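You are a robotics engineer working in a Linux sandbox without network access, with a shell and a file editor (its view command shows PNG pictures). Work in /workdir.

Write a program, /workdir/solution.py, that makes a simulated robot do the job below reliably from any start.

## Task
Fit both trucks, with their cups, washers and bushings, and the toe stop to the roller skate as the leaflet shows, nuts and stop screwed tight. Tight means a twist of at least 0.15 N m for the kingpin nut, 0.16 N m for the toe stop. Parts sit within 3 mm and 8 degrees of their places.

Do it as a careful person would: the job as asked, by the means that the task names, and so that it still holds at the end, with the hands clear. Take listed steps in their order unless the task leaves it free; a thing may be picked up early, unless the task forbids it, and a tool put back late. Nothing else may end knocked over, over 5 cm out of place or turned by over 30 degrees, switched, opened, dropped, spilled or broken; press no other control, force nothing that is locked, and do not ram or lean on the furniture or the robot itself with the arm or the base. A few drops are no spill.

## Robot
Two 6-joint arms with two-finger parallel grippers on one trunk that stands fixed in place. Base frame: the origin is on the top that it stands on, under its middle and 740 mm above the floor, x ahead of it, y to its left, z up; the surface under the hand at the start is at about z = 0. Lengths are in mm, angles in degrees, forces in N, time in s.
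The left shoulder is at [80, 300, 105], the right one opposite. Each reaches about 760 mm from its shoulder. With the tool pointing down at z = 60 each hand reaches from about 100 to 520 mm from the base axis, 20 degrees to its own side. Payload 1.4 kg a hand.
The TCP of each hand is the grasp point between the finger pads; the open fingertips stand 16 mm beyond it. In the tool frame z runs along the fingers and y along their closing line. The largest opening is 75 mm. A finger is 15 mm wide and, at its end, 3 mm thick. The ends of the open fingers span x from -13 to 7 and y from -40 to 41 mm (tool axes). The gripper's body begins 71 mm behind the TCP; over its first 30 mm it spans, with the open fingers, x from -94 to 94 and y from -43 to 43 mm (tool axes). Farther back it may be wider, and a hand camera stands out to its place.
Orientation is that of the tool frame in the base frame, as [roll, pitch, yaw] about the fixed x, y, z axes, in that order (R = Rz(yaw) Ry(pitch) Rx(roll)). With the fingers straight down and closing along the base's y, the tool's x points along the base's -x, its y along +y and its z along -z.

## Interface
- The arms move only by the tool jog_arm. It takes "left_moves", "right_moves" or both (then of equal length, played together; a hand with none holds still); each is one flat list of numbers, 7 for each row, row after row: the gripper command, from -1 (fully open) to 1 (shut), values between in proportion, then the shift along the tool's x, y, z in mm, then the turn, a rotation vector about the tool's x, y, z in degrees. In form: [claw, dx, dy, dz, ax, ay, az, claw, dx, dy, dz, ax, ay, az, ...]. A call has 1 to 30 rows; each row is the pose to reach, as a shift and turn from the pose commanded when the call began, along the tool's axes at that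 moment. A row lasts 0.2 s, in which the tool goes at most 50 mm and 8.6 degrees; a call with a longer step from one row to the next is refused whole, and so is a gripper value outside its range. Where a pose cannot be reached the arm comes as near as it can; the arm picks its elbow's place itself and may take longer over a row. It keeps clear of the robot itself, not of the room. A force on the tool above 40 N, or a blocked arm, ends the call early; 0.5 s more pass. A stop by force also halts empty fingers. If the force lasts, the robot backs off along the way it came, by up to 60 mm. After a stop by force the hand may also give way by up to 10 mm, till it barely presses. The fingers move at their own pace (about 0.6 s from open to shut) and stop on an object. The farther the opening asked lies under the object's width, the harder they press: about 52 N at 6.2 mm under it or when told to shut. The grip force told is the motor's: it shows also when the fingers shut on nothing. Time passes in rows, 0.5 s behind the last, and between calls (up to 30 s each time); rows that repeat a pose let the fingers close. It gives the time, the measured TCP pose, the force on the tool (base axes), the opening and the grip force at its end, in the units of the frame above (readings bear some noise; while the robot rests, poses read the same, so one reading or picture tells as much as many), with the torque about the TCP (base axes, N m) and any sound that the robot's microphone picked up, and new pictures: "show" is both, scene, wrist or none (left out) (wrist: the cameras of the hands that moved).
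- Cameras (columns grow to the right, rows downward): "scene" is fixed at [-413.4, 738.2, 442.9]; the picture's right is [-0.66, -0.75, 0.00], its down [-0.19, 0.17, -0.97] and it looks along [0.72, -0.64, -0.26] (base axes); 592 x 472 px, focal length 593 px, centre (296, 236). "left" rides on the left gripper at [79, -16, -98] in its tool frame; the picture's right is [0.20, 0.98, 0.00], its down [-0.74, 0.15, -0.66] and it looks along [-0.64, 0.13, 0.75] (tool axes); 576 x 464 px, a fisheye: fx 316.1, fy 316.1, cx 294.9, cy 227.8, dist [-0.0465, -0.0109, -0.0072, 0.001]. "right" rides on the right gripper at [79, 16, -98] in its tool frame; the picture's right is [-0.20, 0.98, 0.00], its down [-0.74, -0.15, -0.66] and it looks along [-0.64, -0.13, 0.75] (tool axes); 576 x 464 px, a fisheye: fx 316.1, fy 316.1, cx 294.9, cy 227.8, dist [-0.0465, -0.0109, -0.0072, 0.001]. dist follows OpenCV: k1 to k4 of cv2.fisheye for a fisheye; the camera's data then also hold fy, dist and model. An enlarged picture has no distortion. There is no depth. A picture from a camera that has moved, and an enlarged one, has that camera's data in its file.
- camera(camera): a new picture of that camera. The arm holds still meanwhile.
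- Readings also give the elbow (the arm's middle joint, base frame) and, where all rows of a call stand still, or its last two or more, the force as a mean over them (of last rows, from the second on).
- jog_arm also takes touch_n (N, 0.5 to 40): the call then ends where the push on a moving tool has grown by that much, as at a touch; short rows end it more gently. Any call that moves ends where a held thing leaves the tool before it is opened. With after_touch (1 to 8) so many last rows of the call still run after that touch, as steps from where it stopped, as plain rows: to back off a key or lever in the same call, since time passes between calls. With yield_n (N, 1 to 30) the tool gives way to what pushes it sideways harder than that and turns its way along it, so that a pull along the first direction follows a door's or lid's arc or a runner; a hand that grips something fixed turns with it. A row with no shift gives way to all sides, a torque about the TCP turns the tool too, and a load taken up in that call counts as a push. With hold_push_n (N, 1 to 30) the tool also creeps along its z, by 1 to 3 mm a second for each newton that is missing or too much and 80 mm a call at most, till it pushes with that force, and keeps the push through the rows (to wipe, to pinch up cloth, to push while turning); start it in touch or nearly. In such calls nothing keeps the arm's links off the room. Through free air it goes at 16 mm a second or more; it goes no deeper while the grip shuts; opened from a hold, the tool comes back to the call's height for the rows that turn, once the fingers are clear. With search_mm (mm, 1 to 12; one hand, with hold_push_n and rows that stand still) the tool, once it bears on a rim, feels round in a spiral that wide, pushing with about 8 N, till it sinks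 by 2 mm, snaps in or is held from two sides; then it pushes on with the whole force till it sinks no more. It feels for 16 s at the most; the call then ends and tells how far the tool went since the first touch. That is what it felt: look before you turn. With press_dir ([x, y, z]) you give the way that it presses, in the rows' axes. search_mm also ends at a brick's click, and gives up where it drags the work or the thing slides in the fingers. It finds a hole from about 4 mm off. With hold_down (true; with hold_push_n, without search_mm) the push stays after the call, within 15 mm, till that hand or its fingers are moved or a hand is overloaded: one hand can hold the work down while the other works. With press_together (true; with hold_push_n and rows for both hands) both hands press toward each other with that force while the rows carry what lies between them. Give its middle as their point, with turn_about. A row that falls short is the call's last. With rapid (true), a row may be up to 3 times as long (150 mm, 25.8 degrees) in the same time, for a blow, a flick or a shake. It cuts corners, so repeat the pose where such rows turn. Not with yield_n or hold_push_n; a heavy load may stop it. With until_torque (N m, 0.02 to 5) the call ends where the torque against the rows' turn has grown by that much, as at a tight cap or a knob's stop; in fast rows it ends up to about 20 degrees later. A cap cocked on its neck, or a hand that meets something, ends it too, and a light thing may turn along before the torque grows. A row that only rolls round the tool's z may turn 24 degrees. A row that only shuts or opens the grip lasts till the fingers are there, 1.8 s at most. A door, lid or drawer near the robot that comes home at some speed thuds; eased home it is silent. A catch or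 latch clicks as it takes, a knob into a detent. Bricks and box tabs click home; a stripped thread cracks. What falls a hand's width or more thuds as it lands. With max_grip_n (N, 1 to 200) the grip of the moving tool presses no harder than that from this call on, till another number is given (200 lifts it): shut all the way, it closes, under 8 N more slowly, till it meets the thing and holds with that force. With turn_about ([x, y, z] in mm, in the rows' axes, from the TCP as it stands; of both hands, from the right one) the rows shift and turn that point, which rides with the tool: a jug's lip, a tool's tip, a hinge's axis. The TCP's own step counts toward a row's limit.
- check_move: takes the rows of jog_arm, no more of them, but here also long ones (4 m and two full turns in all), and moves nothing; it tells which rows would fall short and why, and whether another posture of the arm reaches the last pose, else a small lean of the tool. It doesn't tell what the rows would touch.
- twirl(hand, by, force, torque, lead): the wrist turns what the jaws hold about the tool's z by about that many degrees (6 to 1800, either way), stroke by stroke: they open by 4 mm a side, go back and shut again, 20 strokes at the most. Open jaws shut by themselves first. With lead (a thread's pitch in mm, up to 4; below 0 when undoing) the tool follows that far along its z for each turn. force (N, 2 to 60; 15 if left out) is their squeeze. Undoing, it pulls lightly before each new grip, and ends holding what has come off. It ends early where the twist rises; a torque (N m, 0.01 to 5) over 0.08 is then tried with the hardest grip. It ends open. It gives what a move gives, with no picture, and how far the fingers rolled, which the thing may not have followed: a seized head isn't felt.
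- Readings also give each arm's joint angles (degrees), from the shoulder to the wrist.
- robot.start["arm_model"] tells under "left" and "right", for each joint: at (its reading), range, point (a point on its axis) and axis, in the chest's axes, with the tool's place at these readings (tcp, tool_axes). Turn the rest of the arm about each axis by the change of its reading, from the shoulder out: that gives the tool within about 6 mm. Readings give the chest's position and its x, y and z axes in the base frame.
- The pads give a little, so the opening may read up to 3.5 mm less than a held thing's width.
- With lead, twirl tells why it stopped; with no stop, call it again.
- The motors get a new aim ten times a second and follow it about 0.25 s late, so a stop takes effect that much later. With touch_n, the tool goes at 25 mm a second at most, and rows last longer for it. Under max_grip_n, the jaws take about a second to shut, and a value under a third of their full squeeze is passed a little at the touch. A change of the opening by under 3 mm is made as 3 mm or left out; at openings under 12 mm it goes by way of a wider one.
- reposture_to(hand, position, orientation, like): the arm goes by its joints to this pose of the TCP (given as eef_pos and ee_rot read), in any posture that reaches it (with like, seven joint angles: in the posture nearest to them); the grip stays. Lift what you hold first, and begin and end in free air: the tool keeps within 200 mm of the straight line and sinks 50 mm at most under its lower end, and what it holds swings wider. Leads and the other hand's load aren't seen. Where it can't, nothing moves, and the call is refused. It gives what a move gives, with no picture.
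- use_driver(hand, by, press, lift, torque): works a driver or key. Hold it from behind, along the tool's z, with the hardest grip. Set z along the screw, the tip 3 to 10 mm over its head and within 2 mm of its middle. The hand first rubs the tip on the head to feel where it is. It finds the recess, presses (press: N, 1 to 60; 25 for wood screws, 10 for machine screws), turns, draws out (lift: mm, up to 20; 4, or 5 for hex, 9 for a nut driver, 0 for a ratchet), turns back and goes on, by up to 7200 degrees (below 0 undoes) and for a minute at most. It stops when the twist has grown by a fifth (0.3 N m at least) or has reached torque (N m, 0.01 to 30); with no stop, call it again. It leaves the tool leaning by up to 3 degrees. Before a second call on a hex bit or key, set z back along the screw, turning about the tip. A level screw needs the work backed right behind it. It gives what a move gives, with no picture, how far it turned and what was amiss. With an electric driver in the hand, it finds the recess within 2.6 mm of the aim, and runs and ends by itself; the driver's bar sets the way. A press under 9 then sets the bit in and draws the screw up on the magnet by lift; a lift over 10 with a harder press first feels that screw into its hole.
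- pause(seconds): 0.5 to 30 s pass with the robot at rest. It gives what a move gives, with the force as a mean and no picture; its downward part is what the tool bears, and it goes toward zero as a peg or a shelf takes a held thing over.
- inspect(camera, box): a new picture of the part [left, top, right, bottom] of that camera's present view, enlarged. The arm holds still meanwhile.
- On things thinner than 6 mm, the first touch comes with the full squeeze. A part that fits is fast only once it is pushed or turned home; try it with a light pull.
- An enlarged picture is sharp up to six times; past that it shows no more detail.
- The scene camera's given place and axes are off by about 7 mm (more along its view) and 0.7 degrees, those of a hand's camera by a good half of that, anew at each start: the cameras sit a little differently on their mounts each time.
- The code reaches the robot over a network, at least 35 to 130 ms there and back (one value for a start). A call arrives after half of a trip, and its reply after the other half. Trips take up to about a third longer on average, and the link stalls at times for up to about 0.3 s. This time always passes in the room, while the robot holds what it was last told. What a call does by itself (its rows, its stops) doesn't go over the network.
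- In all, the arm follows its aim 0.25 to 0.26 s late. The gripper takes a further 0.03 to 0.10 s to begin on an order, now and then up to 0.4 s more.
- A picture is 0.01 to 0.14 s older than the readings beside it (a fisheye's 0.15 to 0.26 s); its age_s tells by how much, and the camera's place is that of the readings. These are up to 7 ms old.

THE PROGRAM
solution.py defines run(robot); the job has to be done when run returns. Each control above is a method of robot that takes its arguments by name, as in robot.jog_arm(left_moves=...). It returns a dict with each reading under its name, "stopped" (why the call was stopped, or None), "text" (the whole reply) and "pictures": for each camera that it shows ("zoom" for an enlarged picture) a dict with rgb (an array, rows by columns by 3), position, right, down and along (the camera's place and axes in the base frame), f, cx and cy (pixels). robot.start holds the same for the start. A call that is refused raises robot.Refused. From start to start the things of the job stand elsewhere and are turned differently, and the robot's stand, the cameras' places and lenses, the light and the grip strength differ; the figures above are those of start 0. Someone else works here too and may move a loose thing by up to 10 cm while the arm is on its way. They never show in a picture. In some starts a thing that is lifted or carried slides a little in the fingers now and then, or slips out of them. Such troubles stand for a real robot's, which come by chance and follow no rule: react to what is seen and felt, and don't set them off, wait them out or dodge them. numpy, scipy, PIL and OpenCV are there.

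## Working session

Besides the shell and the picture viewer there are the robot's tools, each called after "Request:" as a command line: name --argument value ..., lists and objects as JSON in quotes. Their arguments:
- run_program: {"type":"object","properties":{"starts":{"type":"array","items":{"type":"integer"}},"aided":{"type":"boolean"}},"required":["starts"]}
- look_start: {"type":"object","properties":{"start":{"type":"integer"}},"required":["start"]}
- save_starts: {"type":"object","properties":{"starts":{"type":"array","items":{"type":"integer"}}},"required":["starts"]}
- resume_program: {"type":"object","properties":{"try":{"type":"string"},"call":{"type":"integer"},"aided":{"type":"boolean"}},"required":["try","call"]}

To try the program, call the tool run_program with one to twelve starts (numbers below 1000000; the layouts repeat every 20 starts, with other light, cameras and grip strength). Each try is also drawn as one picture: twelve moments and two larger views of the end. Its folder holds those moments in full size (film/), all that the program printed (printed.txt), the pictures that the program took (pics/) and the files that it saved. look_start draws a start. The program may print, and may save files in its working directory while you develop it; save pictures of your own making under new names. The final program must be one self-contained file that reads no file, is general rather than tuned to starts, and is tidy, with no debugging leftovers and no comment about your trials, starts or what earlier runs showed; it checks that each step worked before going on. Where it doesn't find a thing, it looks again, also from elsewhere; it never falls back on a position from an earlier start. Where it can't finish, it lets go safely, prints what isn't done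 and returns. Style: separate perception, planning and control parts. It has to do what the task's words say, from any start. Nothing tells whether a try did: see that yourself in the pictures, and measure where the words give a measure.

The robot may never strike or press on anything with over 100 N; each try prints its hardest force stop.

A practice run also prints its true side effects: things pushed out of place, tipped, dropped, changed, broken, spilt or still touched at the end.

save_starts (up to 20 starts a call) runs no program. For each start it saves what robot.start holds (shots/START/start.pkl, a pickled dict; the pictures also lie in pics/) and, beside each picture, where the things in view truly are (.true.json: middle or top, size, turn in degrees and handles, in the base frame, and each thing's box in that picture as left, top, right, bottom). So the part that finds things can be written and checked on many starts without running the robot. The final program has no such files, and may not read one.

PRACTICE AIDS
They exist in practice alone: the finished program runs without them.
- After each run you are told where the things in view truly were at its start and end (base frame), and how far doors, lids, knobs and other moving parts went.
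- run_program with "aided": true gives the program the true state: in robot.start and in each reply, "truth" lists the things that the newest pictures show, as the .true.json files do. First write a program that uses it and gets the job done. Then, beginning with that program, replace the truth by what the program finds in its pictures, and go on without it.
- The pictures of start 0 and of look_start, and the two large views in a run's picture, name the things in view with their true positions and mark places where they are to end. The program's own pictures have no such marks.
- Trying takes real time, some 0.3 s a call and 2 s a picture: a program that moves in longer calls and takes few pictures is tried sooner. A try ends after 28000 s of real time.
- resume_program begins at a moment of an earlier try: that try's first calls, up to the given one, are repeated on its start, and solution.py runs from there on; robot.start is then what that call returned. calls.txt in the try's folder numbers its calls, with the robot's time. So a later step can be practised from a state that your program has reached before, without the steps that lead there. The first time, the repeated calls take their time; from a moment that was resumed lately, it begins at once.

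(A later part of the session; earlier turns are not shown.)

Request:
run_program --starts '[305,310,312,316,340,345]' --aided true

```text
start 305: the program ran to its end; ended at 1270 s after 756 calls; force stops 0; side effects: none; picture: runs/031_start305/film.png
truly, at the start (base frame, mm): pivot cup middle [266.0, 78.0, 20.0], turned -90.0 degrees; cushion washer middle [273.0, 263.0, 23.0], turned -90.0 degrees; yellow bushing middle [334.0, 298.0, 18.0], turned -128.0 degrees; skate truck middle [409.0, 305.0, 26.0], turned 60.0 degrees; yellow bushing middle [294.0, 375.0, 6.0], turned 139.0 degrees; cushion washer middle [273.0, 318.0, 23.0], turned -90.0 degrees; pivot cup middle [254.0, 195.0, 20.0], turned -130.0 degrees; cushion washer middle [273.0, -227.0, 23.0], turned -90.0 degrees; yellow bushing middle [240.0, -94.0, 18.0], turned -68.0 degrees; skate truck middle [422.0, -315.0, 22.0], turned -33.0 degrees; yellow bushing middle [313.0, -224.0, 18.0], turned -103.0 degrees; cushion washer middle [273.0, -282.0, 23.0], turned -90.0 degrees; kingpin nut middle [305.0, 159.0, 18.0], turned -52.0 degrees; kingpin nut middle [321.0, 209.0, 18.0], turned -153.0 degrees; toe stop middle [252.0, 2.0, 31.0], turned 65.0 degrees; right wheel of the rear truck middle [364.0, 337.0, 39.0], turned to -7.5 degrees (shut 0.0, open 360.0)
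truly, at the end (base frame, mm): pivot cup middle [368.0, 93.0, 211.0], turned -151.0 degrees; cushion washer middle [368.0, 57.0, 240.0], turned -51.0 degrees; skate truck middle [368.0, 71.0, 223.0], turned 88.0 degrees; pivot cup middle [367.0, -47.0, 211.0], turned 162.0 degrees; cushion washer middle [368.0, -12.0, 240.0], turned -132.0 degrees; yellow bushing middle [368.0, -11.0, 215.0], turned -125.0 degrees; skate truck middle [367.0, -24.0, 223.0], turned -92.0 degrees; yellow bushing middle [367.0, -11.0, 232.0], turned -24.0 degrees; kingpin nut middle [368.0, -11.0, 246.0], turned -30.0 degrees; kingpin nut middle [368.0, 57.0, 246.0], turned -93.0 degrees; toe stop middle [368.0, -83.0, 232.0], turned 136.0 degrees; right wheel of the rear truck middle [313.0, 84.0, 233.0], turned to -9.4 degrees (shut 0.0, open 360.0); left wheel of the rear truck middle [423.0, 79.0, 233.0], turned to -31.1 degrees (shut 0.0, open 360.0); skate leaflet middle [621.0, 319.0, 133.0], turned -92.0 degrees; left wheel of the front truck middle [312.0, -33.0, 233.0], turned to 10.5 degrees (shut 0.0, open 360.0); roller skate middle [368.0, 15.0, 132.0], turned -90.0 degrees
truly, parts that move: right wheel of the rear truck turns from 0 (shut) to 360 (open) degrees: -7.5 at the start, -9.4 to -7.2 on the way, -9.4 at the end; right wheel of the front truck turns from 0 (shut) to 360 (open) degrees: 2.6 at the start, -22 to 8.5 on the way, -22 at the end; left wheel of the front truck turns from 0 (shut) to 360 (open) degrees: 3.9 at the start, 3.8 to 13.1 on the way, 10.5 at the end; left wheel of the rear truck turns from 0 (shut) to 360 (open) degrees: -7.5 at the start, -31.1 to -7.1 on the way, -31.1 at the end
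Fitting the front cup: the front cup doesn't sit right.
Fitting the front truck: the right arm was stopped: stopped in row 5 (right hand): the held thing left the tool; the commanded pose is now the measured one.
The rear nut is down and holds a twist of 0.28 N m.
The front nut is down and holds a twist of 0.63 N m.
The toe stop is down and holds a twist of 0.39 N m.
All parts are fitted and tight.

start 310: the program ran to its end; ended at 1261 s after 729 calls; force stops 0; side effects: none; picture: runs/031_start310/film.png
truly, at the start (base frame, mm): pivot cup middle [267.0, -102.0, 20.0], turned -13.0 degrees; cushion washer middle [273.0, 163.0, 23.0], turned -90.0 degrees; yellow bushing middle [333.0, 94.0, 18.0], turned -118.0 degrees; skate truck middle [498.0, 171.0, 25.0], turned -174.0 degrees; yellow bushing middle [321.0, 218.0, 18.0], turned -90.0 degrees; cushion washer middle [273.0, 218.0, 23.0], turned -90.0 degrees; pivot cup middle [266.0, -21.0, 20.0], turned 0.0 degrees; cushion washer middle [273.0, -327.0, 23.0], turned -90.0 degrees; yellow bushing middle [389.0, -305.0, 18.0], turned 51.0 degrees; skate truck middle [458.0, -384.0, 22.0], turned -20.0 degrees; yellow bushing middle [388.0, -410.0, 18.0], turned 17.0 degrees; cushion washer middle [273.0, -382.0, 23.0], turned -90.0 degrees; kingpin nut middle [321.0, 155.0, 18.0], turned 178.0 degrees; kingpin nut middle [225.0, 50.0, 10.0], turned -88.0 degrees; toe stop middle [325.0, -271.0, 31.0], turned -114.0 degrees; right wheel of the front truck middle [482.0, -336.0, 40.0], turned to -19.9 degrees (shut 0.0, open 360.0)
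truly, at the end (base frame, mm): pivot cup middle [367.0, -147.0, 211.0], turned -11.0 degrees; skate truck middle [368.0, -31.0, 223.0], turned 88.0 degrees; yellow bushing middle [367.0, -111.0, 232.0], turned -59.0 degrees; cushion washer middle [368.0, -111.0, 240.0], turned 179.0 degrees; pivot cup middle [368.0, -7.0, 211.0], turned 0.0 degrees; skate truck middle [366.0, -124.0, 223.0], turned -91.0 degrees; kingpin nut middle [368.0, -43.0, 246.0], turned -122.0 degrees; kingpin nut middle [367.0, -111.0, 246.0], turned -155.0 degrees; toe stop middle [367.0, -183.0, 232.0], turned -116.0 degrees; left wheel of the front truck middle [311.0, -134.0, 233.0], turned to -2.4 degrees (shut 0.0, open 360.0); right wheel of the front truck middle [421.0, -136.0, 233.0], turned to -23.9 degrees (shut 0.0, open 360.0); roller skate middle [368.0, -84.0, 132.0], turned -90.0 degrees; skate kit board middle [368.0, -82.0, 21.0], turned -90.0 degrees; right wheel of the rear truck middle [313.0, -18.0, 233.0], turned to -22.7 degrees (shut 0.0, open 360.0); skate leaflet middle [623.0, 190.0, 133.0], turned -90.0 degrees; left wheel of the rear truck middle [423.0, -21.0, 233.0], turned to -2.7 degrees (shut 0.0, open 360.0)
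truly, parts that move: right wheel of the front truck turns from 0 (shut) to 360 (open) degrees: -19.9 at the start, -23.9 to -18.6 on the way, -23.9 at the end; left wheel of the front truck turns from 0 (shut) to 360 (open) degrees: -1.8 at the start, -2.4 to -0.8 on the way, -2.4 at the end; left wheel of the rear truck turns from 0 (shut) to 360 (open) degrees: -0.9 at the start, -2.7 to 0.3 on the way, -2.7 at the end; right wheel of the rear truck turns from 0 (shut) to 360 (open) degrees: -17.3 at the start, -22.7 to -17.3 on the way, -22.7 at the end
The rear nut is down and holds a twist of 0.29 N m.
The front nut is down and holds a twist of 0.33 N m.
The toe stop is down and holds a twist of 0.48 N m.
All parts are fitted and tight.

start 312: the program ran to its end; ended at 1299 s after 782 calls; force stops 0; side effects: none; picture: runs/031_start312/film.png
truly, at the start (base frame, mm): pivot cup middle [245.0, -182.0, 20.0], turned 115.0 degrees; cushion washer middle [273.0, 213.0, 23.0], turned -90.0 degrees; yellow bushing middle [318.0, 256.0, 18.0], turned -166.0 degrees; skate truck middle [427.0, 227.0, 27.0], turned 63.0 degrees; yellow bushing middle [322.0, 130.0, 18.0], turned 35.0 degrees; cushion washer middle [273.0, 268.0, 23.0], turned -90.0 degrees; pivot cup middle [305.0, -224.0, 20.0], turned 18.0 degrees; cushion washer middle [273.0, -277.0, 23.0], turned -90.0 degrees; yellow bushing middle [216.0, -143.0, 10.0], turned 95.0 degrees; skate truck middle [413.0, -277.0, 32.0], turned -90.0 degrees; yellow bushing middle [397.0, -353.0, 18.0], turned 37.0 degrees; cushion washer middle [273.0, -332.0, 23.0], turned -90.0 degrees; kingpin nut middle [274.0, 76.0, 18.0], turned 25.0 degrees; kingpin nut middle [335.0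, 201.0, 18.0], turned 8.0 degrees; toe stop middle [266.0, -31.0, 31.0], turned -37.0 degrees; right wheel of the rear truck middle [381.0, 258.0, 39.0], turned to 0.7 degrees (shut 0.0, open 360.0)
truly, at the end (base frame, mm): pivot cup middle [366.0, -97.0, 211.0], turned 175.0 degrees; yellow bushing middle [367.0, 6.0, 232.0], turned 70.0 degrees; skate truck middle [368.0, 21.0, 223.0], turned 88.0 degrees; cushion washer middle [368.0, 7.0, 240.0], turned -59.0 degrees; pivot cup middle [368.0, 43.0, 211.0], turned -15.0 degrees; cushion washer middle [367.0, -61.0, 240.0], turned -131.0 degrees; yellow bushing middle [367.0, -61.0, 232.0], turned -2.0 degrees; skate truck middle [366.0, -74.0, 223.0], turned -91.0 degrees; yellow bushing middle [366.0, -61.0, 215.0], turned 4.0 degrees; cushion washer middle [367.0, -61.0, 208.0], turned -112.0 degrees; kingpin nut middle [367.0, -61.0, 246.0], turned -9.0 degrees; kingpin nut middle [367.0, 7.0, 246.0], turned 73.0 degrees; toe stop middle [366.0, -133.0, 232.0], turned 27.0 degrees; left wheel of the front truck middle [311.0, -84.0, 233.0], turned to -0.4 degrees (shut 0.0, open 360.0); right wheel of the front truck middle [421.0, -86.0, 233.0], turned to -0.4 degrees (shut 0.0, open 360.0); skate leaflet middle [628.0, 259.0, 133.0], turned -91.0 degrees
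truly, parts that move: right wheel of the rear truck turns from 0 (shut) to 360 (open) degrees: 0.7 at the start, -0.7 to 3.1 on the way, -0.7 at the end; left wheel of the front truck turns from 0 (shut) to 360 (open) degrees: -0 at the start, -0.4 to -0 on the way, -0.4 at the end; right wheel of the front truck turns from 0 (shut) to 360 (open) degrees: -0 at the start, -0.4 to -0 on the way, -0.4 at the end; left wheel of the rear truck turns from 0 (shut) to 360 (open) degrees: 0.9 at the start, -4.5 to 0.9 on the way, -4.5 at the end
Fitting the front cup: a cup lay where it can't be gripped.
Fitting the front lower bushing: a bushing was moved.
The rear nut is down and holds a twist of 0.24 N m.
The front nut is down and holds a twist of 0.54 N m.
The toe stop is down and holds a twist of 0.51 N m.
All parts are fitted and tight.

start 316: the program ran to its end; ended at 1245 s after 740 calls; force stops 0; side effects: none; picture: runs/031_start316/film.png
truly, at the start (base frame, mm): cushion washer middle [223.0, 263.0, 23.0], turned -90.0 degrees; yellow bushing middle [204.0, 30.0, 18.0], turned -26.0 degrees; skate truck middle [402.0, 307.0, 26.0], turned -143.0 degrees; yellow bushing middle [275.0, 300.0, 18.0], turned 11.0 degrees; cushion washer middle [223.0, 318.0, 23.0], turned -90.0 degrees; pivot cup middle [270.0, -191.0, 20.0], turned -39.0 degrees; cushion washer middle [223.0, -227.0, 23.0], turned -90.0 degrees; yellow bushing middle [387.0, -323.0, 11.0], turned 114.0 degrees; skate truck middle [491.0, -267.0, 14.0], turned 180.0 degrees; yellow bushing middle [281.0, -137.0, 18.0], turned -14.0 degrees; cushion washer middle [223.0, -282.0, 23.0], turned -90.0 degrees; kingpin nut middle [266.0, 191.0, 18.0], turned -42.0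 degrees; toe stop middle [210.0, -102.0, 31.0], turned 114.0 degrees; right wheel of the rear truck middle [431.0, 259.0, 39.0], turned to -7.9 degrees (shut 0.0, open 360.0); left wheel of the rear truck middle [365.0, 347.0, 39.0], turned to -7.9 degrees (shut 0.0, open 360.0); right wheel of the front truck middle [485.0, -322.0, 27.0], turned to -10.8 degrees (shut 0.0, open 360.0)
truly, at the end (base frame, mm): pivot cup middle [318.0, 93.0, 211.0], turned -56.0 degrees; cushion washer middle [318.0, 56.0, 208.0], turned -67.0 degrees; yellow bushing middle [317.0, 57.0, 232.0], turned -54.0 degrees; skate truck middle [318.0, 69.0, 223.0], turned 89.0 degrees; yellow bushing middle [318.0, 56.0, 215.0], turned -101.0 degrees; cushion washer middle [318.0, 56.0, 240.0], turned -82.0 degrees; pivot cup middle [317.0, -47.0, 211.0], turned -93.0 degrees; cushion washer middle [318.0, -10.0, 208.0], turned -130.0 degrees; yellow bushing middle [318.0, -12.0, 215.0], turned -111.0 degrees; skate truck middle [317.0, -24.0, 223.0], turned -93.0 degrees; yellow bushing middle [318.0, -12.0, 232.0], turned -56.0 degrees; cushion washer middle [318.0, -10.0, 240.0], turned 22.0 degrees; kingpin nut middle [318.0, 57.0, 246.0], turned 27.0 degrees; kingpin nut middle [318.0, -11.0, 246.0], turned -178.0 degrees; toe stop middle [317.0, -83.0, 232.0], turned -159.0 degrees; skate leaflet middle [577.0, 299.0, 133.0], turned -87.0 degrees
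truly, parts that move: right wheel of the rear truck turns from 0 (shut) to 360 (open) degrees: -7.9 at the start, -7.9 to -2.9 on the way, -3.6 at the end; left wheel of the rear truck turns from 0 (shut) to 360 (open) degrees: -7.9 at the start, -9 to -7.9 on the way, -8.9 at the end; right wheel of the front truck turns from 0 (shut) to 360 (open) degrees: -10.8 at the start, -13.6 to -10.8 on the way, -13.6 at the end; left wheel of the front truck turns from 0 (shut) to 360 (open) degrees: -107.4 at the start, -108.7 to -106.7 on the way, -107.6 at the end
The rear nut is down and holds a twist of 0.57 N m.
The front nut is down and holds a twist of 0.44 N m.
The toe stop is down and holds a twist of 0.55 N m.
All parts are fitted and tight.

start 340: the program ran to its end; ended at 1623 s after 915 calls; force stops 0; side effects: none; picture: runs/031_start340/film.png
truly, at the start (base frame, mm): pivot cup middle [199.0, -3.0, 20.0], turned 143.0 degrees; cushion washer middle [223.0, 263.0, 23.0], turned -90.0 degrees; yellow bushing middle [180.0, 357.0, 6.0], turned -21.0 degrees; skate truck middle [394.0, 330.0, 26.0], turned -112.0 degrees; yellow bushing middle [227.0, 88.0, 18.0], turned 8.0 degrees; cushion washer middle [223.0, 318.0, 23.0], turned -90.0 degrees; pivot cup middle [263.0, -193.0, 20.0], turned 8.0 degrees; cushion washer middle [223.0, -227.0, 23.0], turned -90.0 degrees; yellow bushing middle [177.0, -79.0, 11.0], turned -91.0 degrees; skate truck middle [400.0, -317.0, 21.0], turned 60.0 degrees; yellow bushing middle [289.0, -229.0, 18.0], turned -14.0 degrees; cushion washer middle [223.0, -282.0, 23.0], turned -90.0 degrees; kingpin nut middle [219.0, 221.0, 18.0], turned 142.0 degrees; kingpin nut middle [179.0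, 272.0, 11.0], turned -116.0 degrees; toe stop middle [183.0, -171.0, 19.0], turned -94.0 degrees; right wheel of the rear truck middle [443.0, 304.0, 39.0], turned to -8.9 degrees (shut 0.0, open 360.0)
truly, at the end (base frame, mm): pivot cup middle [318.0, 93.0, 211.0], turned 34.0 degrees; cushion washer middle [318.0, 56.0, 208.0], turned 176.0 degrees; skate truck middle [319.0, 70.0, 223.0], turned 90.0 degrees; yellow bushing middle [319.0, 56.0, 215.0], turned -44.0 degrees; pivot cup middle [318.0, -47.0, 211.0], turned -48.0 degrees; cushion washer middle [318.0, -12.0, 208.0], turned -130.0 degrees; skate truck middle [318.0, -24.0, 223.0], turned -92.0 degrees; yellow bushing middle [319.0, -11.0, 215.0], turned -41.0 degrees; kingpin nut middle [319.0, 57.0, 246.0], turned 86.0 degrees; kingpin nut middle [318.0, -11.0, 246.0], turned -26.0 degrees; toe stop middle [318.0, -83.0, 232.0], turned -18.0 degrees; skate leaflet middle [565.0, 288.0, 133.0], turned -89.0 degrees; left wheel of the rear truck middle [374.0, 80.0, 233.0], turned to -7.1 degrees (shut 0.0, open 360.0); right wheel of the rear truck middle [264.0, 81.0, 233.0], turned to 73.8 degrees (shut 0.0, open 360.0); roller skate middle [318.0, 15.0, 132.0], turned -90.0 degrees; right wheel of the front truck middle [372.0, -37.0, 233.0], turned to -18.8 degrees (shut 0.0, open 360.0)
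truly, parts that move: right wheel of the rear truck turns from 0 (shut) to 360 (open) degrees: -8.9 at the start, -9.3 to 73.8 on the way, 73.8 at the end; right wheel of the front truck turns from 0 (shut) to 360 (open) degrees: -16 at the start, -18.8 to -16 on the way, -18.8 at the end; left wheel of the rear truck turns from 0 (shut) to 360 (open) degrees: -8.9 at the start, -8.9 to -7.1 on the way, -7.1 at the end; left wheel of the front truck turns from 0 (shut) to 360 (open) degrees: -55.3 at the start, -55.7 to -55.3 on the way, -55.7 at the end
Fitting the rear cup: the left arm was stopped: stopped in row 4 (left hand): the held thing left the tool; the commanded pose is now the measured one.
Fitting the rear cup: a cup was moved.
Fitting the front lower washer: the front lower washer doesn't go on.
The rear nut is down and holds a twist of 0.33 N m.
Fitting the front nut: the right hand doesn't hold the part as it should.
Fitting the front nut: the right hand doesn't hold the part as it should.
Fitting the front nut: a nut lay where it can't be gripped.
Fitting the front nut: the right arm was stopped: stopped in row 30 (right hand): the arm was blocked; the commanded pose is now the measured one.
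The front nut is down and holds a twist of 0.27 N m.
The toe stop is down and holds a twist of 0.47 N m.
All parts are fitted and tight.

start 345: the program ran to its end; ended at 1594 s after 922 calls; force stops 0; side effects: none; picture: runs/031_start345/film.png
truly, at the start (base frame, mm): pivot cup middle [266.0, 78.0, 20.0], turned -90.0 degrees; cushion washer middle [273.0, 263.0, 23.0], turned -90.0 degrees; yellow bushing middle [334.0, 298.0, 18.0], turned -128.0 degrees; skate truck middle [409.0, 305.0, 26.0], turned 60.0 degrees; yellow bushing middle [294.0, 375.0, 6.0], turned 139.0 degrees; cushion washer middle [273.0, 318.0, 23.0], turned -90.0 degrees; pivot cup middle [254.0, 195.0, 20.0], turned -130.0 degrees; cushion washer middle [273.0, -227.0, 23.0], turned -90.0 degrees; yellow bushing middle [240.0, -94.0, 18.0], turned -68.0 degrees; skate truck middle [422.0, -315.0, 22.0], turned -33.0 degrees; yellow bushing middle [313.0, -224.0, 18.0], turned -103.0 degrees; cushion washer middle [273.0, -282.0, 23.0], turned -90.0 degrees; kingpin nut middle [305.0, 159.0, 18.0], turned -52.0 degrees; kingpin nut middle [321.0, 209.0, 18.0], turned -153.0 degrees; toe stop middle [252.0, 2.0, 31.0], turned 65.0 degrees; right wheel of the rear truck middle [364.0, 337.0, 39.0], turned to -7.5 degrees (shut 0.0, open 360.0)
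truly, at the end (base frame, mm): pivot cup middle [369.0, 93.0, 211.0], turned -128.0 degrees; cushion washer middle [367.0, 57.0, 240.0], turned -67.0 degrees; yellow bushing middle [368.0, 57.0, 232.0], turned 132.0 degrees; skate truck middle [369.0, 70.0, 223.0], turned 88.0 degrees; yellow bushing middle [368.0, 58.0, 215.0], turned 142.0 degrees; cushion washer middle [367.0, 57.0, 208.0], turned -57.0 degrees; pivot cup middle [368.0, -47.0, 211.0], turned -173.0 degrees; cushion washer middle [367.0, -11.0, 240.0], turned -144.0 degrees; yellow bushing middle [368.0, -11.0, 215.0], turned -23.0 degrees; skate truck middle [368.0, -24.0, 223.0], turned -91.0 degrees; yellow bushing middle [367.0, -11.0, 232.0], turned -26.0 degrees; cushion washer middle [367.0, -11.0, 208.0], turned -118.0 degrees; kingpin nut middle [368.0, -11.0, 246.0], turned -19.0 degrees; kingpin nut middle [368.0, 57.0, 246.0], turned -89.0 degrees; toe stop middle [368.0, -83.0, 232.0], turned 136.0 degrees; right wheel of the rear truck middle [314.0, 83.0, 233.0], turned to -60.6 degrees (shut 0.0, open 360.0)
truly, parts that move: right wheel of the rear truck turns from 0 (shut) to 360 (open) degrees: -7.5 at the start, -109.7 to 64.6 on the way, -60.6 at the end; right wheel of the front truck turns from 0 (shut) to 360 (open) degrees: 2.6 at the start, -23.7 to 6.9 on the way, -23.2 at the end; left wheel of the front truck turns from 0 (shut) to 360 (open) degrees: 3.9 at the start, 2.3 to 6.6 on the way, 2.9 at the end; left wheel of the rear truck turns from 0 (shut) to 360 (open) degrees: -7.5 at the start, -7.8 to 177.6 on the way, 89.3 at the end
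Fitting the front cup: a cup lies otherwise than it seemed.
Fitting the rear truck: the left arm was stopped: stopped in row 5 (left hand): the held thing left the tool; the commanded pose is now the measured one.
Fitting the rear truck: a truck lay where it can't be gripped.
Fitting the rear truck: a truck lay where it can't be gripped.
Fitting the rear truck: a truck lay where it can't be gripped.
Fitting the rear truck: a truck lay where it can't be gripped.
Fitting the rear truck: a truck lay where it can't be gripped.
Fitting the rear truck: a truck lay where it can't be gripped.
Fitting the rear truck: a truck lay where it can't be gripped.
Fitting the rear truck: a truck was moved.
The rear nut is down and holds a twist of 0.47 N m.
Fitting the front nut: the left arm doesn't reach that far.
The front nut is down and holds a twist of 0.53 N m.
The toe stop is down and holds a twist of 0.41 N m.
All parts are fitted and tight.
```

```bash
cd /workdir && ls && wc -l src/*.py && ls runs | tail -20
```

```text
a1.py
a2.py
a3.py
a4.py
a5.py
a6.py
a7.py
a8.py
a9.py
dev
e1.py
env.py
feat.pkl
lab.py
mk.sh
mont.py
nn.sh
old
pics
res8.pkl
rings.pkl
runs
shots
skate.pkl
skate2.pkl
solution.py
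src
start0
t1.out
t1.py
t2.py
t3.py
t5.py
t6.py
t7.py
t8.py
t9.py
truckviews.pkl
v.sh
x2.py
x3.py
x4.py
x5.py
x6.py
x7.py
x8.py
y1.py
y2.py
y3.py
   258 src/a_geometry.py
   132 src/b_shapes.py
   275 src/c_robot.py
   296 src/d_fit.py
   178 src/e_world.py
   187 src/e_x_spot.py
   108 src/f_space.py
   346 src/g_plan.py
   147 src/h_rig.py
   171 src/i_scout.py
   379 src/j_job.py
  2477 total
027_start305
027_start306
027_start310
027_start311
027_start312
027_start313
027_start316
027_start334
027_start335
027_start338
027_start340
028_start316
029_start316
030_start316
031_start305
031_start310
031_start312
031_start316
031_start340
031_start345
```

```bash
cd /workdir && cat src/j_job.py
```

```text
SQUEEZE = {CUP: 25, WASHER: 25, BUSHING: 20, TRUCK: 200, NUT: 200, STOP: 25}
PITCH, TIGHT = 1.25, 0.24


class Fitter:
    """Takes parts, brings them to the skate and screws them on."""

    def __init__(self, robot):
        self.world = World(robot.start)
        self.planner = Planner(self.world)
        self.rig = Rig(robot, self.world, self.planner)
        self.scout = Scout(self.world, self.planner, self.rig)
        self.hold = Hold()

    def approach(self, hold, opening=None):
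        """Brings the hand over a hold, and has a look."""
        arm, T = hold.arm, hold.pose @ hold.grip.pose
        postures = arm.solve(np.array([raised(T, hold.lift, way_out(T)), T]))
        self.rig.make_way(arm, postures)
        self.rig.travel(arm, postures[0], opening)
        arm.lag = np.zeros(6)
        self.scout.look(arm)

    def pick(self, part, hold):
        arm, rig, grip, kind = hold.arm, self.rig, hold.grip, part.kind
        part.frame.T, self.hold = hold.pose, hold
        self.approach(hold, hold.opening)
        for high, low, pace in ((hold.lift, 20, 14), (20, 0, 4)):
            self.scout.confirm(arm, part, high == hold.lift)
            if part.kind is not kind:
                raise Trouble(f"what seemed a {kind.name} is a {part.kind.name}")
            part.frame.T = nearest_twin(kind, part.frame.T, hold.pose)
            T = part.frame.T @ grip.pose
            if not self.planner.still_free(hold, part, T):
                raise Trouble(f"something is in the way of a {kind.name}")
            rig.slide(arm, T, high, low, pace, way_out(T))
            rig.trim(arm, raised(T, low, way_out(T)), 1.0)
        if kind is WASHER and apply(grip.pose, TIP_CORNERS)[:, 2].min() > -WASHER.half:
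            rig.slide(arm, T, 0, -3, 1.5)
        rig.grip(arm, 0, max_grip_n=SQUEEZE[kind])
        self.check_grip(arm)
        part.attach(arm.tool)
        arm.held, part.frame.T[1, 3] = part, inverse(grip.pose)[1, 3]
        rig.slide(arm, T, 0, 20, 7, way_out(T))
        rig.slide(arm, T, 20, hold.lift, 16, way_out(T))
        self.check_grip(arm)

    def check_grip(self, arm):
        if not -5 < arm.gap - self.hold.grip.width < 2.5:
            raise Trouble(f"the {arm.name} hand doesn't hold the part as it should")

    def let_go(self, arm, opening, T):
        """Opens the fingers; the part that they held is expected at the pose T."""
        frame, arm.held = arm.held.frame, None
        frame.parent, frame.T = None, T
        self.rig.grip(arm, opening)

    def put_down(self, hold):
        arm, part, T = hold.arm, hold.arm.held, hold.pose @ hold.grip.pose
        self.approach(hold)
        self.check_grip(arm)
        T = raised(T, max(lowest(hold.pose, part.kind.beads) - lowest(T @ part.frame.T, part.kind.beads), 0))
        self.rig.slide(arm, T, hold.lift, 12, 14, way_out(T))
        self.rig.trim(arm, raised(T, 12, way_out(T)), 1.5)
        self.rig.slide(arm, T, 12, -0.5, 3, way_out(T))
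        self.let_go(arm, hold.opening, hold.pose)
        self.rig.slide(arm, T, 0, hold.lift, 10, way_out(T))
        self.scout.look(arm)
        self.scout.confirm(arm, part, True)

    def nudge(self, part):
        """Pushes a part out of a tight spot, if that can be done. It is then to be sought anew."""
        hold, rig, believed = self.planner.nudging(part), self.rig, part.centre
        if hold:
            self.approach(hold, hold.opening)
            self.scout.confirm(hold.arm, part, True)
            T, ahead = shift(part.centre - believed) @ hold.pose @ hold.grip.pose, hold.pose[:3, 0]
            T = raised(T, min(part.centre[2] - 2.5 - lowest(T, hold.arm.hand()), 0))
            rig.slide(hold.arm, T, hold.lift, 12, 14)
            rig.trim(hold.arm, raised(T, 12))
            rig.slide(hold.arm, T, 12, 0)
            rig.slide(hold.arm, T, 0, NUDGE, 3, ahead)
            rig.slide(hold.arm, raised(T, NUDGE, ahead), 0, hold.lift, 10)
        self.scout.lose(part)

    def bring(self, seat):
        """Brings a part to its seat, if need be after laying it down otherwise, unless one proves to be there."""
        kind = seat.kind
        for _ in range(4):
            parts = sorted(self.scout.seek(kind), key=lambda part: self.offset(part, seat))
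            if parts[0].aloft and self.offset(parts[0], seat)[0] < 8:
                nearest = min(self.world.arms, key=lambda arm: norm(arm.tool.T[:3, 3] - parts[0].centre))
                if self.check_seat([nearest], parts[0], seat):
                    return
            if kind is TRUCK:
                parts = [max(parts, key=lambda part: part.centre[1] * seat.pose[1, 3])]
            for part in parts:
                part.frame.T = rested(kind, part.frame.T)
            part, hold = self.planner.fetching(parts, seat)
            if not hold:
                self.nudge(part)
                raise Trouble(f"a {kind.name} lay where it can't be gripped")
            self.pick(part, hold)
            if hold.then.grip is None:
                self.place(hold.arm, seat)
                return
            self.put_down(hold.then)
        raise Trouble(f"a {kind.name} can't be turned the right way")

    def measure(self, arms, part, seat, sweep_mm, heights=()):
        """Fits a part in the hand or on the skate, also trying these heights; gives the arms that see it."""
        middle = (part.centre + (*seat.pose[:2, 3], SKATE[2, 3] + 12)) / 2
        views = {arm: self.rig.close_up(arm, middle, 70 if part.kind is TRUCK else 48) for arm in arms}
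        if part.frame.parent:
            R = block_diag(*[part.frame.T[:3, :3]] * 2)
            part.frame.expect(part.frame.T, R.T @ np.diag(np.square([3, 6, 3, 2, 1, 2])) @ R)
        else:
            part.doubt(3, 2, 1, 2.5)
        before = part.frame.T
        guesses = [before] + [nearest_twin(part.kind, seat.at(height), before) for height in heights]
        for sweep, enough in ((sweep_mm, 0.28), (14, 0.2 if part.frame.parent else 0.25)):
            supports = self.world.find_at_skate(part, views, sweep, guesses)
            seeing = [arm for arm, support in supports.items() if support > enough]
            if seeing or not supports:
                break
            part.frame.T, guesses = before, [before]
            for arm in arms:
                arm.refresh()
        return seeing

    def watch(self, arm, part, seat, postures, heights=()):
        """Brings the other hand's camera, clear of this arm's postures, to where it sees a part at a seat.

        Gives both arms if that worked.
        """
        other = self.world.other(arm)
        spots = seat.at(seat.entry + 6)[:3, 3] + [7 * heading(a) + EZ * z for a in range(0, 360, 60) for z in (-18, -2)]
        scene = [entry for entry in self.world.scene() if other.tool not in entry[1].chain()]
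        for _ in range(4):
            q = self.planner.watching(other, postures, scene, spots, spots.mean(0) - arm.camera.world[:3, 3])
            with contextlib.suppress(Trouble):
                if q is not None:
                    self.rig.travel(other, q, WIDE_OPEN)
                    if other in self.measure([arm, other], part, seat, 6, heights):
                        return [arm, other]
            if arm.held:
                self.check_grip(arm)
        return []

    @staticmethod
    def seated_tool(part, seat, near):
        """The tool's pose, as near to a given one as may be, at which the part that it holds is in its seat."""
        return nearest_twin(part.kind, seat.pose, near @ part.frame.T) @ inverse(part.frame.T)

    @staticmethod
    def offset(part, seat):
        """How far a part is beside its seat, and how far over it."""
        return norm((part.centre - seat.pose[:3, 3])[:2]), part.centre[2] - seat.pose[2, 3]

    def enter(self, arms, seat, T):
        """Lines the held part up by sight and lowers it onto its pin or into its hole.

        Gives the tool's pose for the seated part, and how far over that the tool has stopped.
        """
        arm, part, rig = arms[0], arms[0].held, self.rig
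        inside, depth = (2, 0.8) if part.kind is CUP else (max(seat.release, seat.entry - 7), 2.5)
        for _ in range(3):
            for look in range(5):
                T = self.seated_tool(part, seat, T)
                if not self.planner.fits_at(arm, seat, T):
                    raise Trouble(f"the {seat.name} has slipped in the hand")
                rig.settle(arm, raised(T, seat.entry + 3))
                self.check_grip(arm)
                if not self.measure(arms, part, seat, 0):
                    raise Trouble(f"the {seat.name} isn't to be seen in the hand")
                if self.offset(part, seat)[0] < 0.6 + 0.05 * look and part.axis[2] > 0.998:
                    break
            T = self.seated_tool(part, seat, T)
            rig.slide(arm, T, seat.entry + 3, inside, 2)
            self.check_grip(arm)
            self.measure(arms, part, seat, 7)
            beside, over = self.offset(part, seat)
            if beside < 2.5 and over < seat.entry - depth:
                return T, inside
            rig.slide(arm, T, inside, seat.entry + 10)
            self.measure(arms, part, seat, 6)
        raise Trouble(f"the {seat.name} doesn't go on")

    def aim_pivot(self, arms, seat, T, height):
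        """Lowers a truck on its pin till its pivot is just over the cup, and lines these two up."""
        arm, part, over_cup = arms[0], arms[0].held, 16
        self.rig.slide(arm, T, height, over_cup, 3)
        for _ in range(3):
            self.measure(arms, part, seat, 0)
            T = self.seated_tool(part, seat, T)
            if norm((apply(part.frame.world, PIVOT) - apply(seat.pose, PIVOT))[:2]) < 1:
                break
            self.rig.trim(arm, raised(T, over_cup), 0.3)
        return T, over_cup

    def twist_in(self, arm, seat, T):
        """Turns a cup to and fro in the mouth of its socket, pushing ever harder, till it has sunk."""
        mouth, level, angles = seat.entry - 2, arm.tool.T[2, 3], np.linspace(0, CUP_TWIST, 16)
        self.rig.make_way(arm, self.arc(arm, seat, T, angles[::5]))
        part_turns = np.tile(np.r_[angles, angles[::-1]], 2).reshape(8, -1)
        for push, part_turn in zip((6, 6, 10, 10, 16, 16, 24, 24), part_turns):
            postures = self.arc(arm, seat, raised(T, mouth - 2), part_turn)
            self.rig.follow(arm, [q + overshoot(arm.side, q, -push * EZ) for q in postures])
            self.rig.follow(arm, [arm.q + overshoot(arm.side, arm.q, -EZ)])
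            if arm.tool.T[2, 3] < min(level - 4.2, T[2, 3] + 2) or arm.tool.T[2, 3] < T[2, 3] + 0.7:
                break
        return turn(-EZ * part_turn[-1], seat.pose[:3, 3]) @ T

    def place(self, arm, seat):
        part, rig, width = arm.held, self.rig, self.hold.grip.width
        plan = self.planner.placing(arm, inverse(part.frame.T), width, seat, 3) or self.hold.then
        T = plan.pose @ inverse(part.frame.T)
        rig.travel(arm, arm.solve(raised(T, seat.entry + 15)))
        arm.lag = np.zeros(6)
        rig.settle(arm, raised(T, seat.entry + 12), 10)
        postures = arm.solve(raised(T, np.array([[seat.release], [seat.entry + 15]])))
        arms = self.watch(arm, part, seat, postures) or self.measure([arm], part, seat, 6) or [arm]
        T, height = self.enter(arms, seat, T)
        if part.kind is TRUCK:
            T, height = self.aim_pivot(arms, seat, T, height)
        if part.kind is CUP:
            T, arms = self.twist_in(arm, seat, T), [arm]
        elif height > seat.release:
            rig.slide(arm, T, height, seat.release, 3)
        if seat.threaded:
            angle = max(self.planner.swing(arm, seat, T, width + 7)[0][len(BEARINGS) // 2], 0)
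            postures = self.arc(arm, seat, raised(T, seat.release + 1), np.arange(0, angle + 1, 6))
            rig.make_way(arm, postures[::3])
            rig.follow(arm, postures)
            T, arms = turn(-EZ * angle, seat.pose[:3, 3]) @ T, [arm]
        landing = seat.at((seat.release + 3) * seat.threaded)
        self.let_go(arm, width + 7, nearest_twin(part.kind, landing, part.frame.world))
        rig.slide(arm, T, seat.release, seat.entry + 15, 8)
        if not self.check_seat(arms, part, seat):
            raise Trouble(f"the {seat.name} doesn't sit right")

    def check_seat(self, arms, part, seat):
        """Marks a part that was let go as seated if it is seen to sit right, and tells whether it does."""
        heights = np.arange(5, seat.entry + 1, 6)
        seen = self.measure(arms, part, seat, 3, heights) or self.watch(arms[0], part, seat, arms[0].q, heights)
        beside, over = self.offset(part, seat)
        if not seen or over < -4:
            self.scout.lose(part)
            raise Trouble(f"the {seat.name} isn't in its place")
        if beside < 3 and over < (2.8 if part.kind in (CUP, TRUCK) else seat.entry - 2):
            part.seat = seat
        return part.seat is seat

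    @staticmethod
    def arc(arm, seat, T, angles):
        """Postures that take the tool clockwise round a seat."""
        return list(arm.solve(np.array([turn(-EZ * angle, seat.pose[:3, 3]) @ T for angle in angles])))

    @staticmethod
    def turned(arm, T):
        """How far the tool has gone clockwise from a pose."""
        return -rotvec(arm.tool.T[:3, :3] @ T[:3, :3].T)[2]

    def stroke(self, arm, seat, T, angle, limit=None):
        """Opens, goes back to the pose T, grips and turns: at once, or step by step till the twist passes a limit.

        Gives the twist at its end.
        """
        eased = 0.5 - 0.5 * np.cos(np.linspace(0.5, np.pi - 0.5, 8)) / np.cos(0.5)
        back = self.turned(arm, T) * eased[::-1]
        ahead = np.zeros(3) if limit else angle * eased
        stop = self.rig.play(arm, self.arc(arm, seat, T, np.r_[back, ahead]),
                             [2 * seat.kind.radius + 13] * len(back) + [0] * len(ahead),
                             rapid=True, max_grip_n=SQUEEZE[seat.kind])
        for reached in np.arange(12, angle + 1, 12):
            if limit and not stop and (reached == 12 or arm.torque[2] < limit):
                stop = self.rig.play(arm, self.arc(arm, seat, T, [reached - 6, reached]))
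        if stop or abs(arm.gap + 1 - 2 * seat.kind.radius) > 4:
            raise Trouble(f"the {seat.name} couldn't be turned: {stop or 'the fingers missed it'}")
        return arm.torque[2]

    def tighten(self, part):
        """Screws a part down in quick strokes, then in slow ones until two in a row meet the twist asked for."""
        seat, rig = part.seat, self.rig
        angle, arm, T = self.planner.screwing(seat)
        if angle < 30:
            raise Trouble(f"there is no room to turn the {seat.name}")
        height, advance = self.offset(part, seat)[1], PITCH * angle / 360
        postures = np.array(self.arc(arm, seat, raised(T, height), np.linspace(0, angle, 7)))
        rig.make_way(arm, postures)
        halfway = turn(-EZ * angle / 2, seat.pose[:3, 3]) @ T
        rig.travel(arm, arm.solve(raised(halfway, height + 25)), 2 * seat.kind.radius + 13)
        arm.lag, arms, drags, met, former = np.zeros(6), [arm], [0.07], [], np.inf
        self.measure(arms, part, seat, 3)
        rig.slide(arm, halfway, height + 25, height, 8)
        while True:
            if not self.measure(arms, part, seat, 2):
                arms = self.watch(arm, part, seat, postures) or [arm]
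            height = max(self.offset(part, seat)[1], -0.5)
            if met[-2:] == [True, True]:
                break
            if height > former - 0.5 or len(met) > 14:
                raise Trouble(f"the {seat.name} doesn't get tight")
            count = 0 if any(met) else min(int((height - 0.6) / advance), 8)
            former = height if count > 5 else np.inf
            for _ in range(count):
                height -= advance
                drags.append(self.stroke(arm, seat, raised(T, height), angle))
            if count < 4:
                drag = np.median(drags)
                twist = self.stroke(arm, seat, raised(T, height), angle, drag + TIGHT) - drag
                met.append(twist > TIGHT - 0.005)
            part.frame.T = nearest_twin(part.kind, seat.at(height), part.frame.T)
        rig.grip(arm, 2 * seat.kind.radius + 13, 1)
        rig.follow(arm, self.arc(arm, seat, raised(T, height), np.linspace(self.turned(arm, T), angle / 2, 6)))
        rig.slide(arm, halfway, height, 30, 8)
        if height > 2.5:
            raise Trouble(f"the {seat.name} jams before it is down")
        print(f"The {seat.name} is down and holds a twist of {twist:.2f} N m.")

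    def recover(self, seat=None):
        """Lifts the hands clear and puts down what they still hold. What has slipped out may lie in its seat."""
        for arm in 2 * self.world.arms:
            part = arm.held
            if part and (arm.gap < min(self.hold.grip.width - 5, 2) or arm.tool.T[2, 3] < 55):
                if seat and self.offset(part, seat)[0] < 20:
                    self.let_go(arm, self.hold.opening, nearest_twin(part.kind, seat.pose, part.frame.world))
                else:
                    self.let_go(arm, self.hold.opening, part.frame.world)
                    self.scout.lose(part)
            elif not part and arm.opening == 0:
                self.rig.grip(arm, arm.gap + 10)
            with contextlib.suppress(Trouble):
                self.rig.rise(arm)
        for arm in self.world.arms:
            if arm.held:
                rests = self.planner.rests(arm.held)[:60]
                leaves = (self.planner.leaving(arm, arm.held, self.hold.grip, T) for T in rests)
                self.put_down(min(filter(None, leaves), default=self.hold))

    def fit(self, seat):
        """Does one step of the leaflet, with fresh attempts after troubles."""
        self.planner.failed = []
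        for attempt in range(20):
            try:
                if attempt:
                    self.recover(seat)
                if not any(part.seat is seat for part in self.world.parts):
                    self.bring(seat)
                if seat.threaded:
                    self.tighten(next(part for part in self.world.parts if part.seat is seat))
                return
            except MISHAPS as trouble:
                print(f"Fitting the {seat.name}: {trouble}.")
                self.planner.failed += filter(None, [self.hold])
        raise Trouble(f"the {seat.name} couldn't be fitted")

    def withdraw(self):
        with contextlib.suppress(*MISHAPS):
            self.recover()
        for arm in 2 * self.world.arms:
            with contextlib.suppress(Trouble):
                self.rig.make_way(arm, arm.q)


def run(robot):
    fitter, steps = Fitter(robot), seats()
    try:
        fitter.scout.find_board(robot.start)
        fitter.scout.take_stock()
        while steps:
            fitter.fit(steps[0])
            steps.pop(0)
    except MISHAPS as trouble:
        print(f"Stopping, as {trouble}.")
    fitter.withdraw()
    print("Not done: " + ", ".join(seat.name for seat in steps) + "." if steps else "All parts are fitted and tight.")
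```

```bash
cd /workdir && for s in 305 310 312 316 340 345; do echo "== $s"; cat runs/031_start$s/printed.txt | cut -c1-200 | head -40; wc -l runs/031_start$s/calls.txt; done
```

```text
== 305
Fitting the front cup: the front cup doesn't sit right.
Fitting the front truck: the right arm was stopped: stopped in row 5 (right hand): the held thing left the tool; the commanded pose is now the measured one.
The rear nut is down and holds a twist of 0.28 N m.
The front nut is down and holds a twist of 0.63 N m.
The toe stop is down and holds a twist of 0.39 N m.
All parts are fitted and tight.
756 runs/031_start305/calls.txt
== 310
The rear nut is down and holds a twist of 0.29 N m.
The front nut is down and holds a twist of 0.33 N m.
The toe stop is down and holds a twist of 0.48 N m.
All parts are fitted and tight.
729 runs/031_start310/calls.txt
== 312
Fitting the front cup: a cup lay where it can't be gripped.
Fitting the front lower bushing: a bushing was moved.
The rear nut is down and holds a twist of 0.24 N m.
The front nut is down and holds a twist of 0.54 N m.
The toe stop is down and holds a twist of 0.51 N m.
All parts are fitted and tight.
782 runs/031_start312/calls.txt
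== 316
The rear nut is down and holds a twist of 0.57 N m.
The front nut is down and holds a twist of 0.44 N m.
The toe stop is down and holds a twist of 0.55 N m.
All parts are fitted and tight.
740 runs/031_start316/calls.txt
== 340
Fitting the rear cup: the left arm was stopped: stopped in row 4 (left hand): the held thing left the tool; the commanded pose is now the measured one.
Fitting the rear cup: a cup was moved.
Fitting the front lower washer: the front lower washer doesn't go on.
The rear nut is down and holds a twist of 0.33 N m.
Fitting the front nut: the right hand doesn't hold the part as it should.
Fitting the front nut: the right hand doesn't hold the part as it should.
Fitting the front nut: a nut lay where it can't be gripped.
Fitting the front nut: the right arm was stopped: stopped in row 30 (right hand): the arm was blocked; the commanded pose is now the measured one.
The front nut is down and holds a twist of 0.27 N m.
The toe stop is down and holds a twist of 0.47 N m.
All parts are fitted and tight.
915 runs/031_start340/calls.txt
== 345
Fitting the front cup: a cup lies otherwise than it seemed.
Fitting the rear truck: the left arm was stopped: stopped in row 5 (left hand): the held thing left the tool; the commanded pose is now the measured one.
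Fitting the rear truck: a truck lay where it can't be gripped.
Fitting the rear truck: a truck lay where it can't be gripped.
Fitting the rear truck: a truck lay where it can't be gripped.
Fitting the rear truck: a truck lay where it can't be gripped.
Fitting the rear truck: a truck lay where it can't be gripped.
Fitting the rear truck: a truck lay where it can't be gripped.
Fitting the rear truck: a truck lay where it can't be gripped.
Fitting the rear truck: a truck was moved.
The rear nut is down and holds a twist of 0.47 N m.
Fitting the front nut: the left arm doesn't reach that far.
The front nut is down and holds a twist of 0.53 N m.
The toe stop is down and holds a twist of 0.41 N m.
All parts are fitted and tight.
922 runs/031_start345/calls.txt
```

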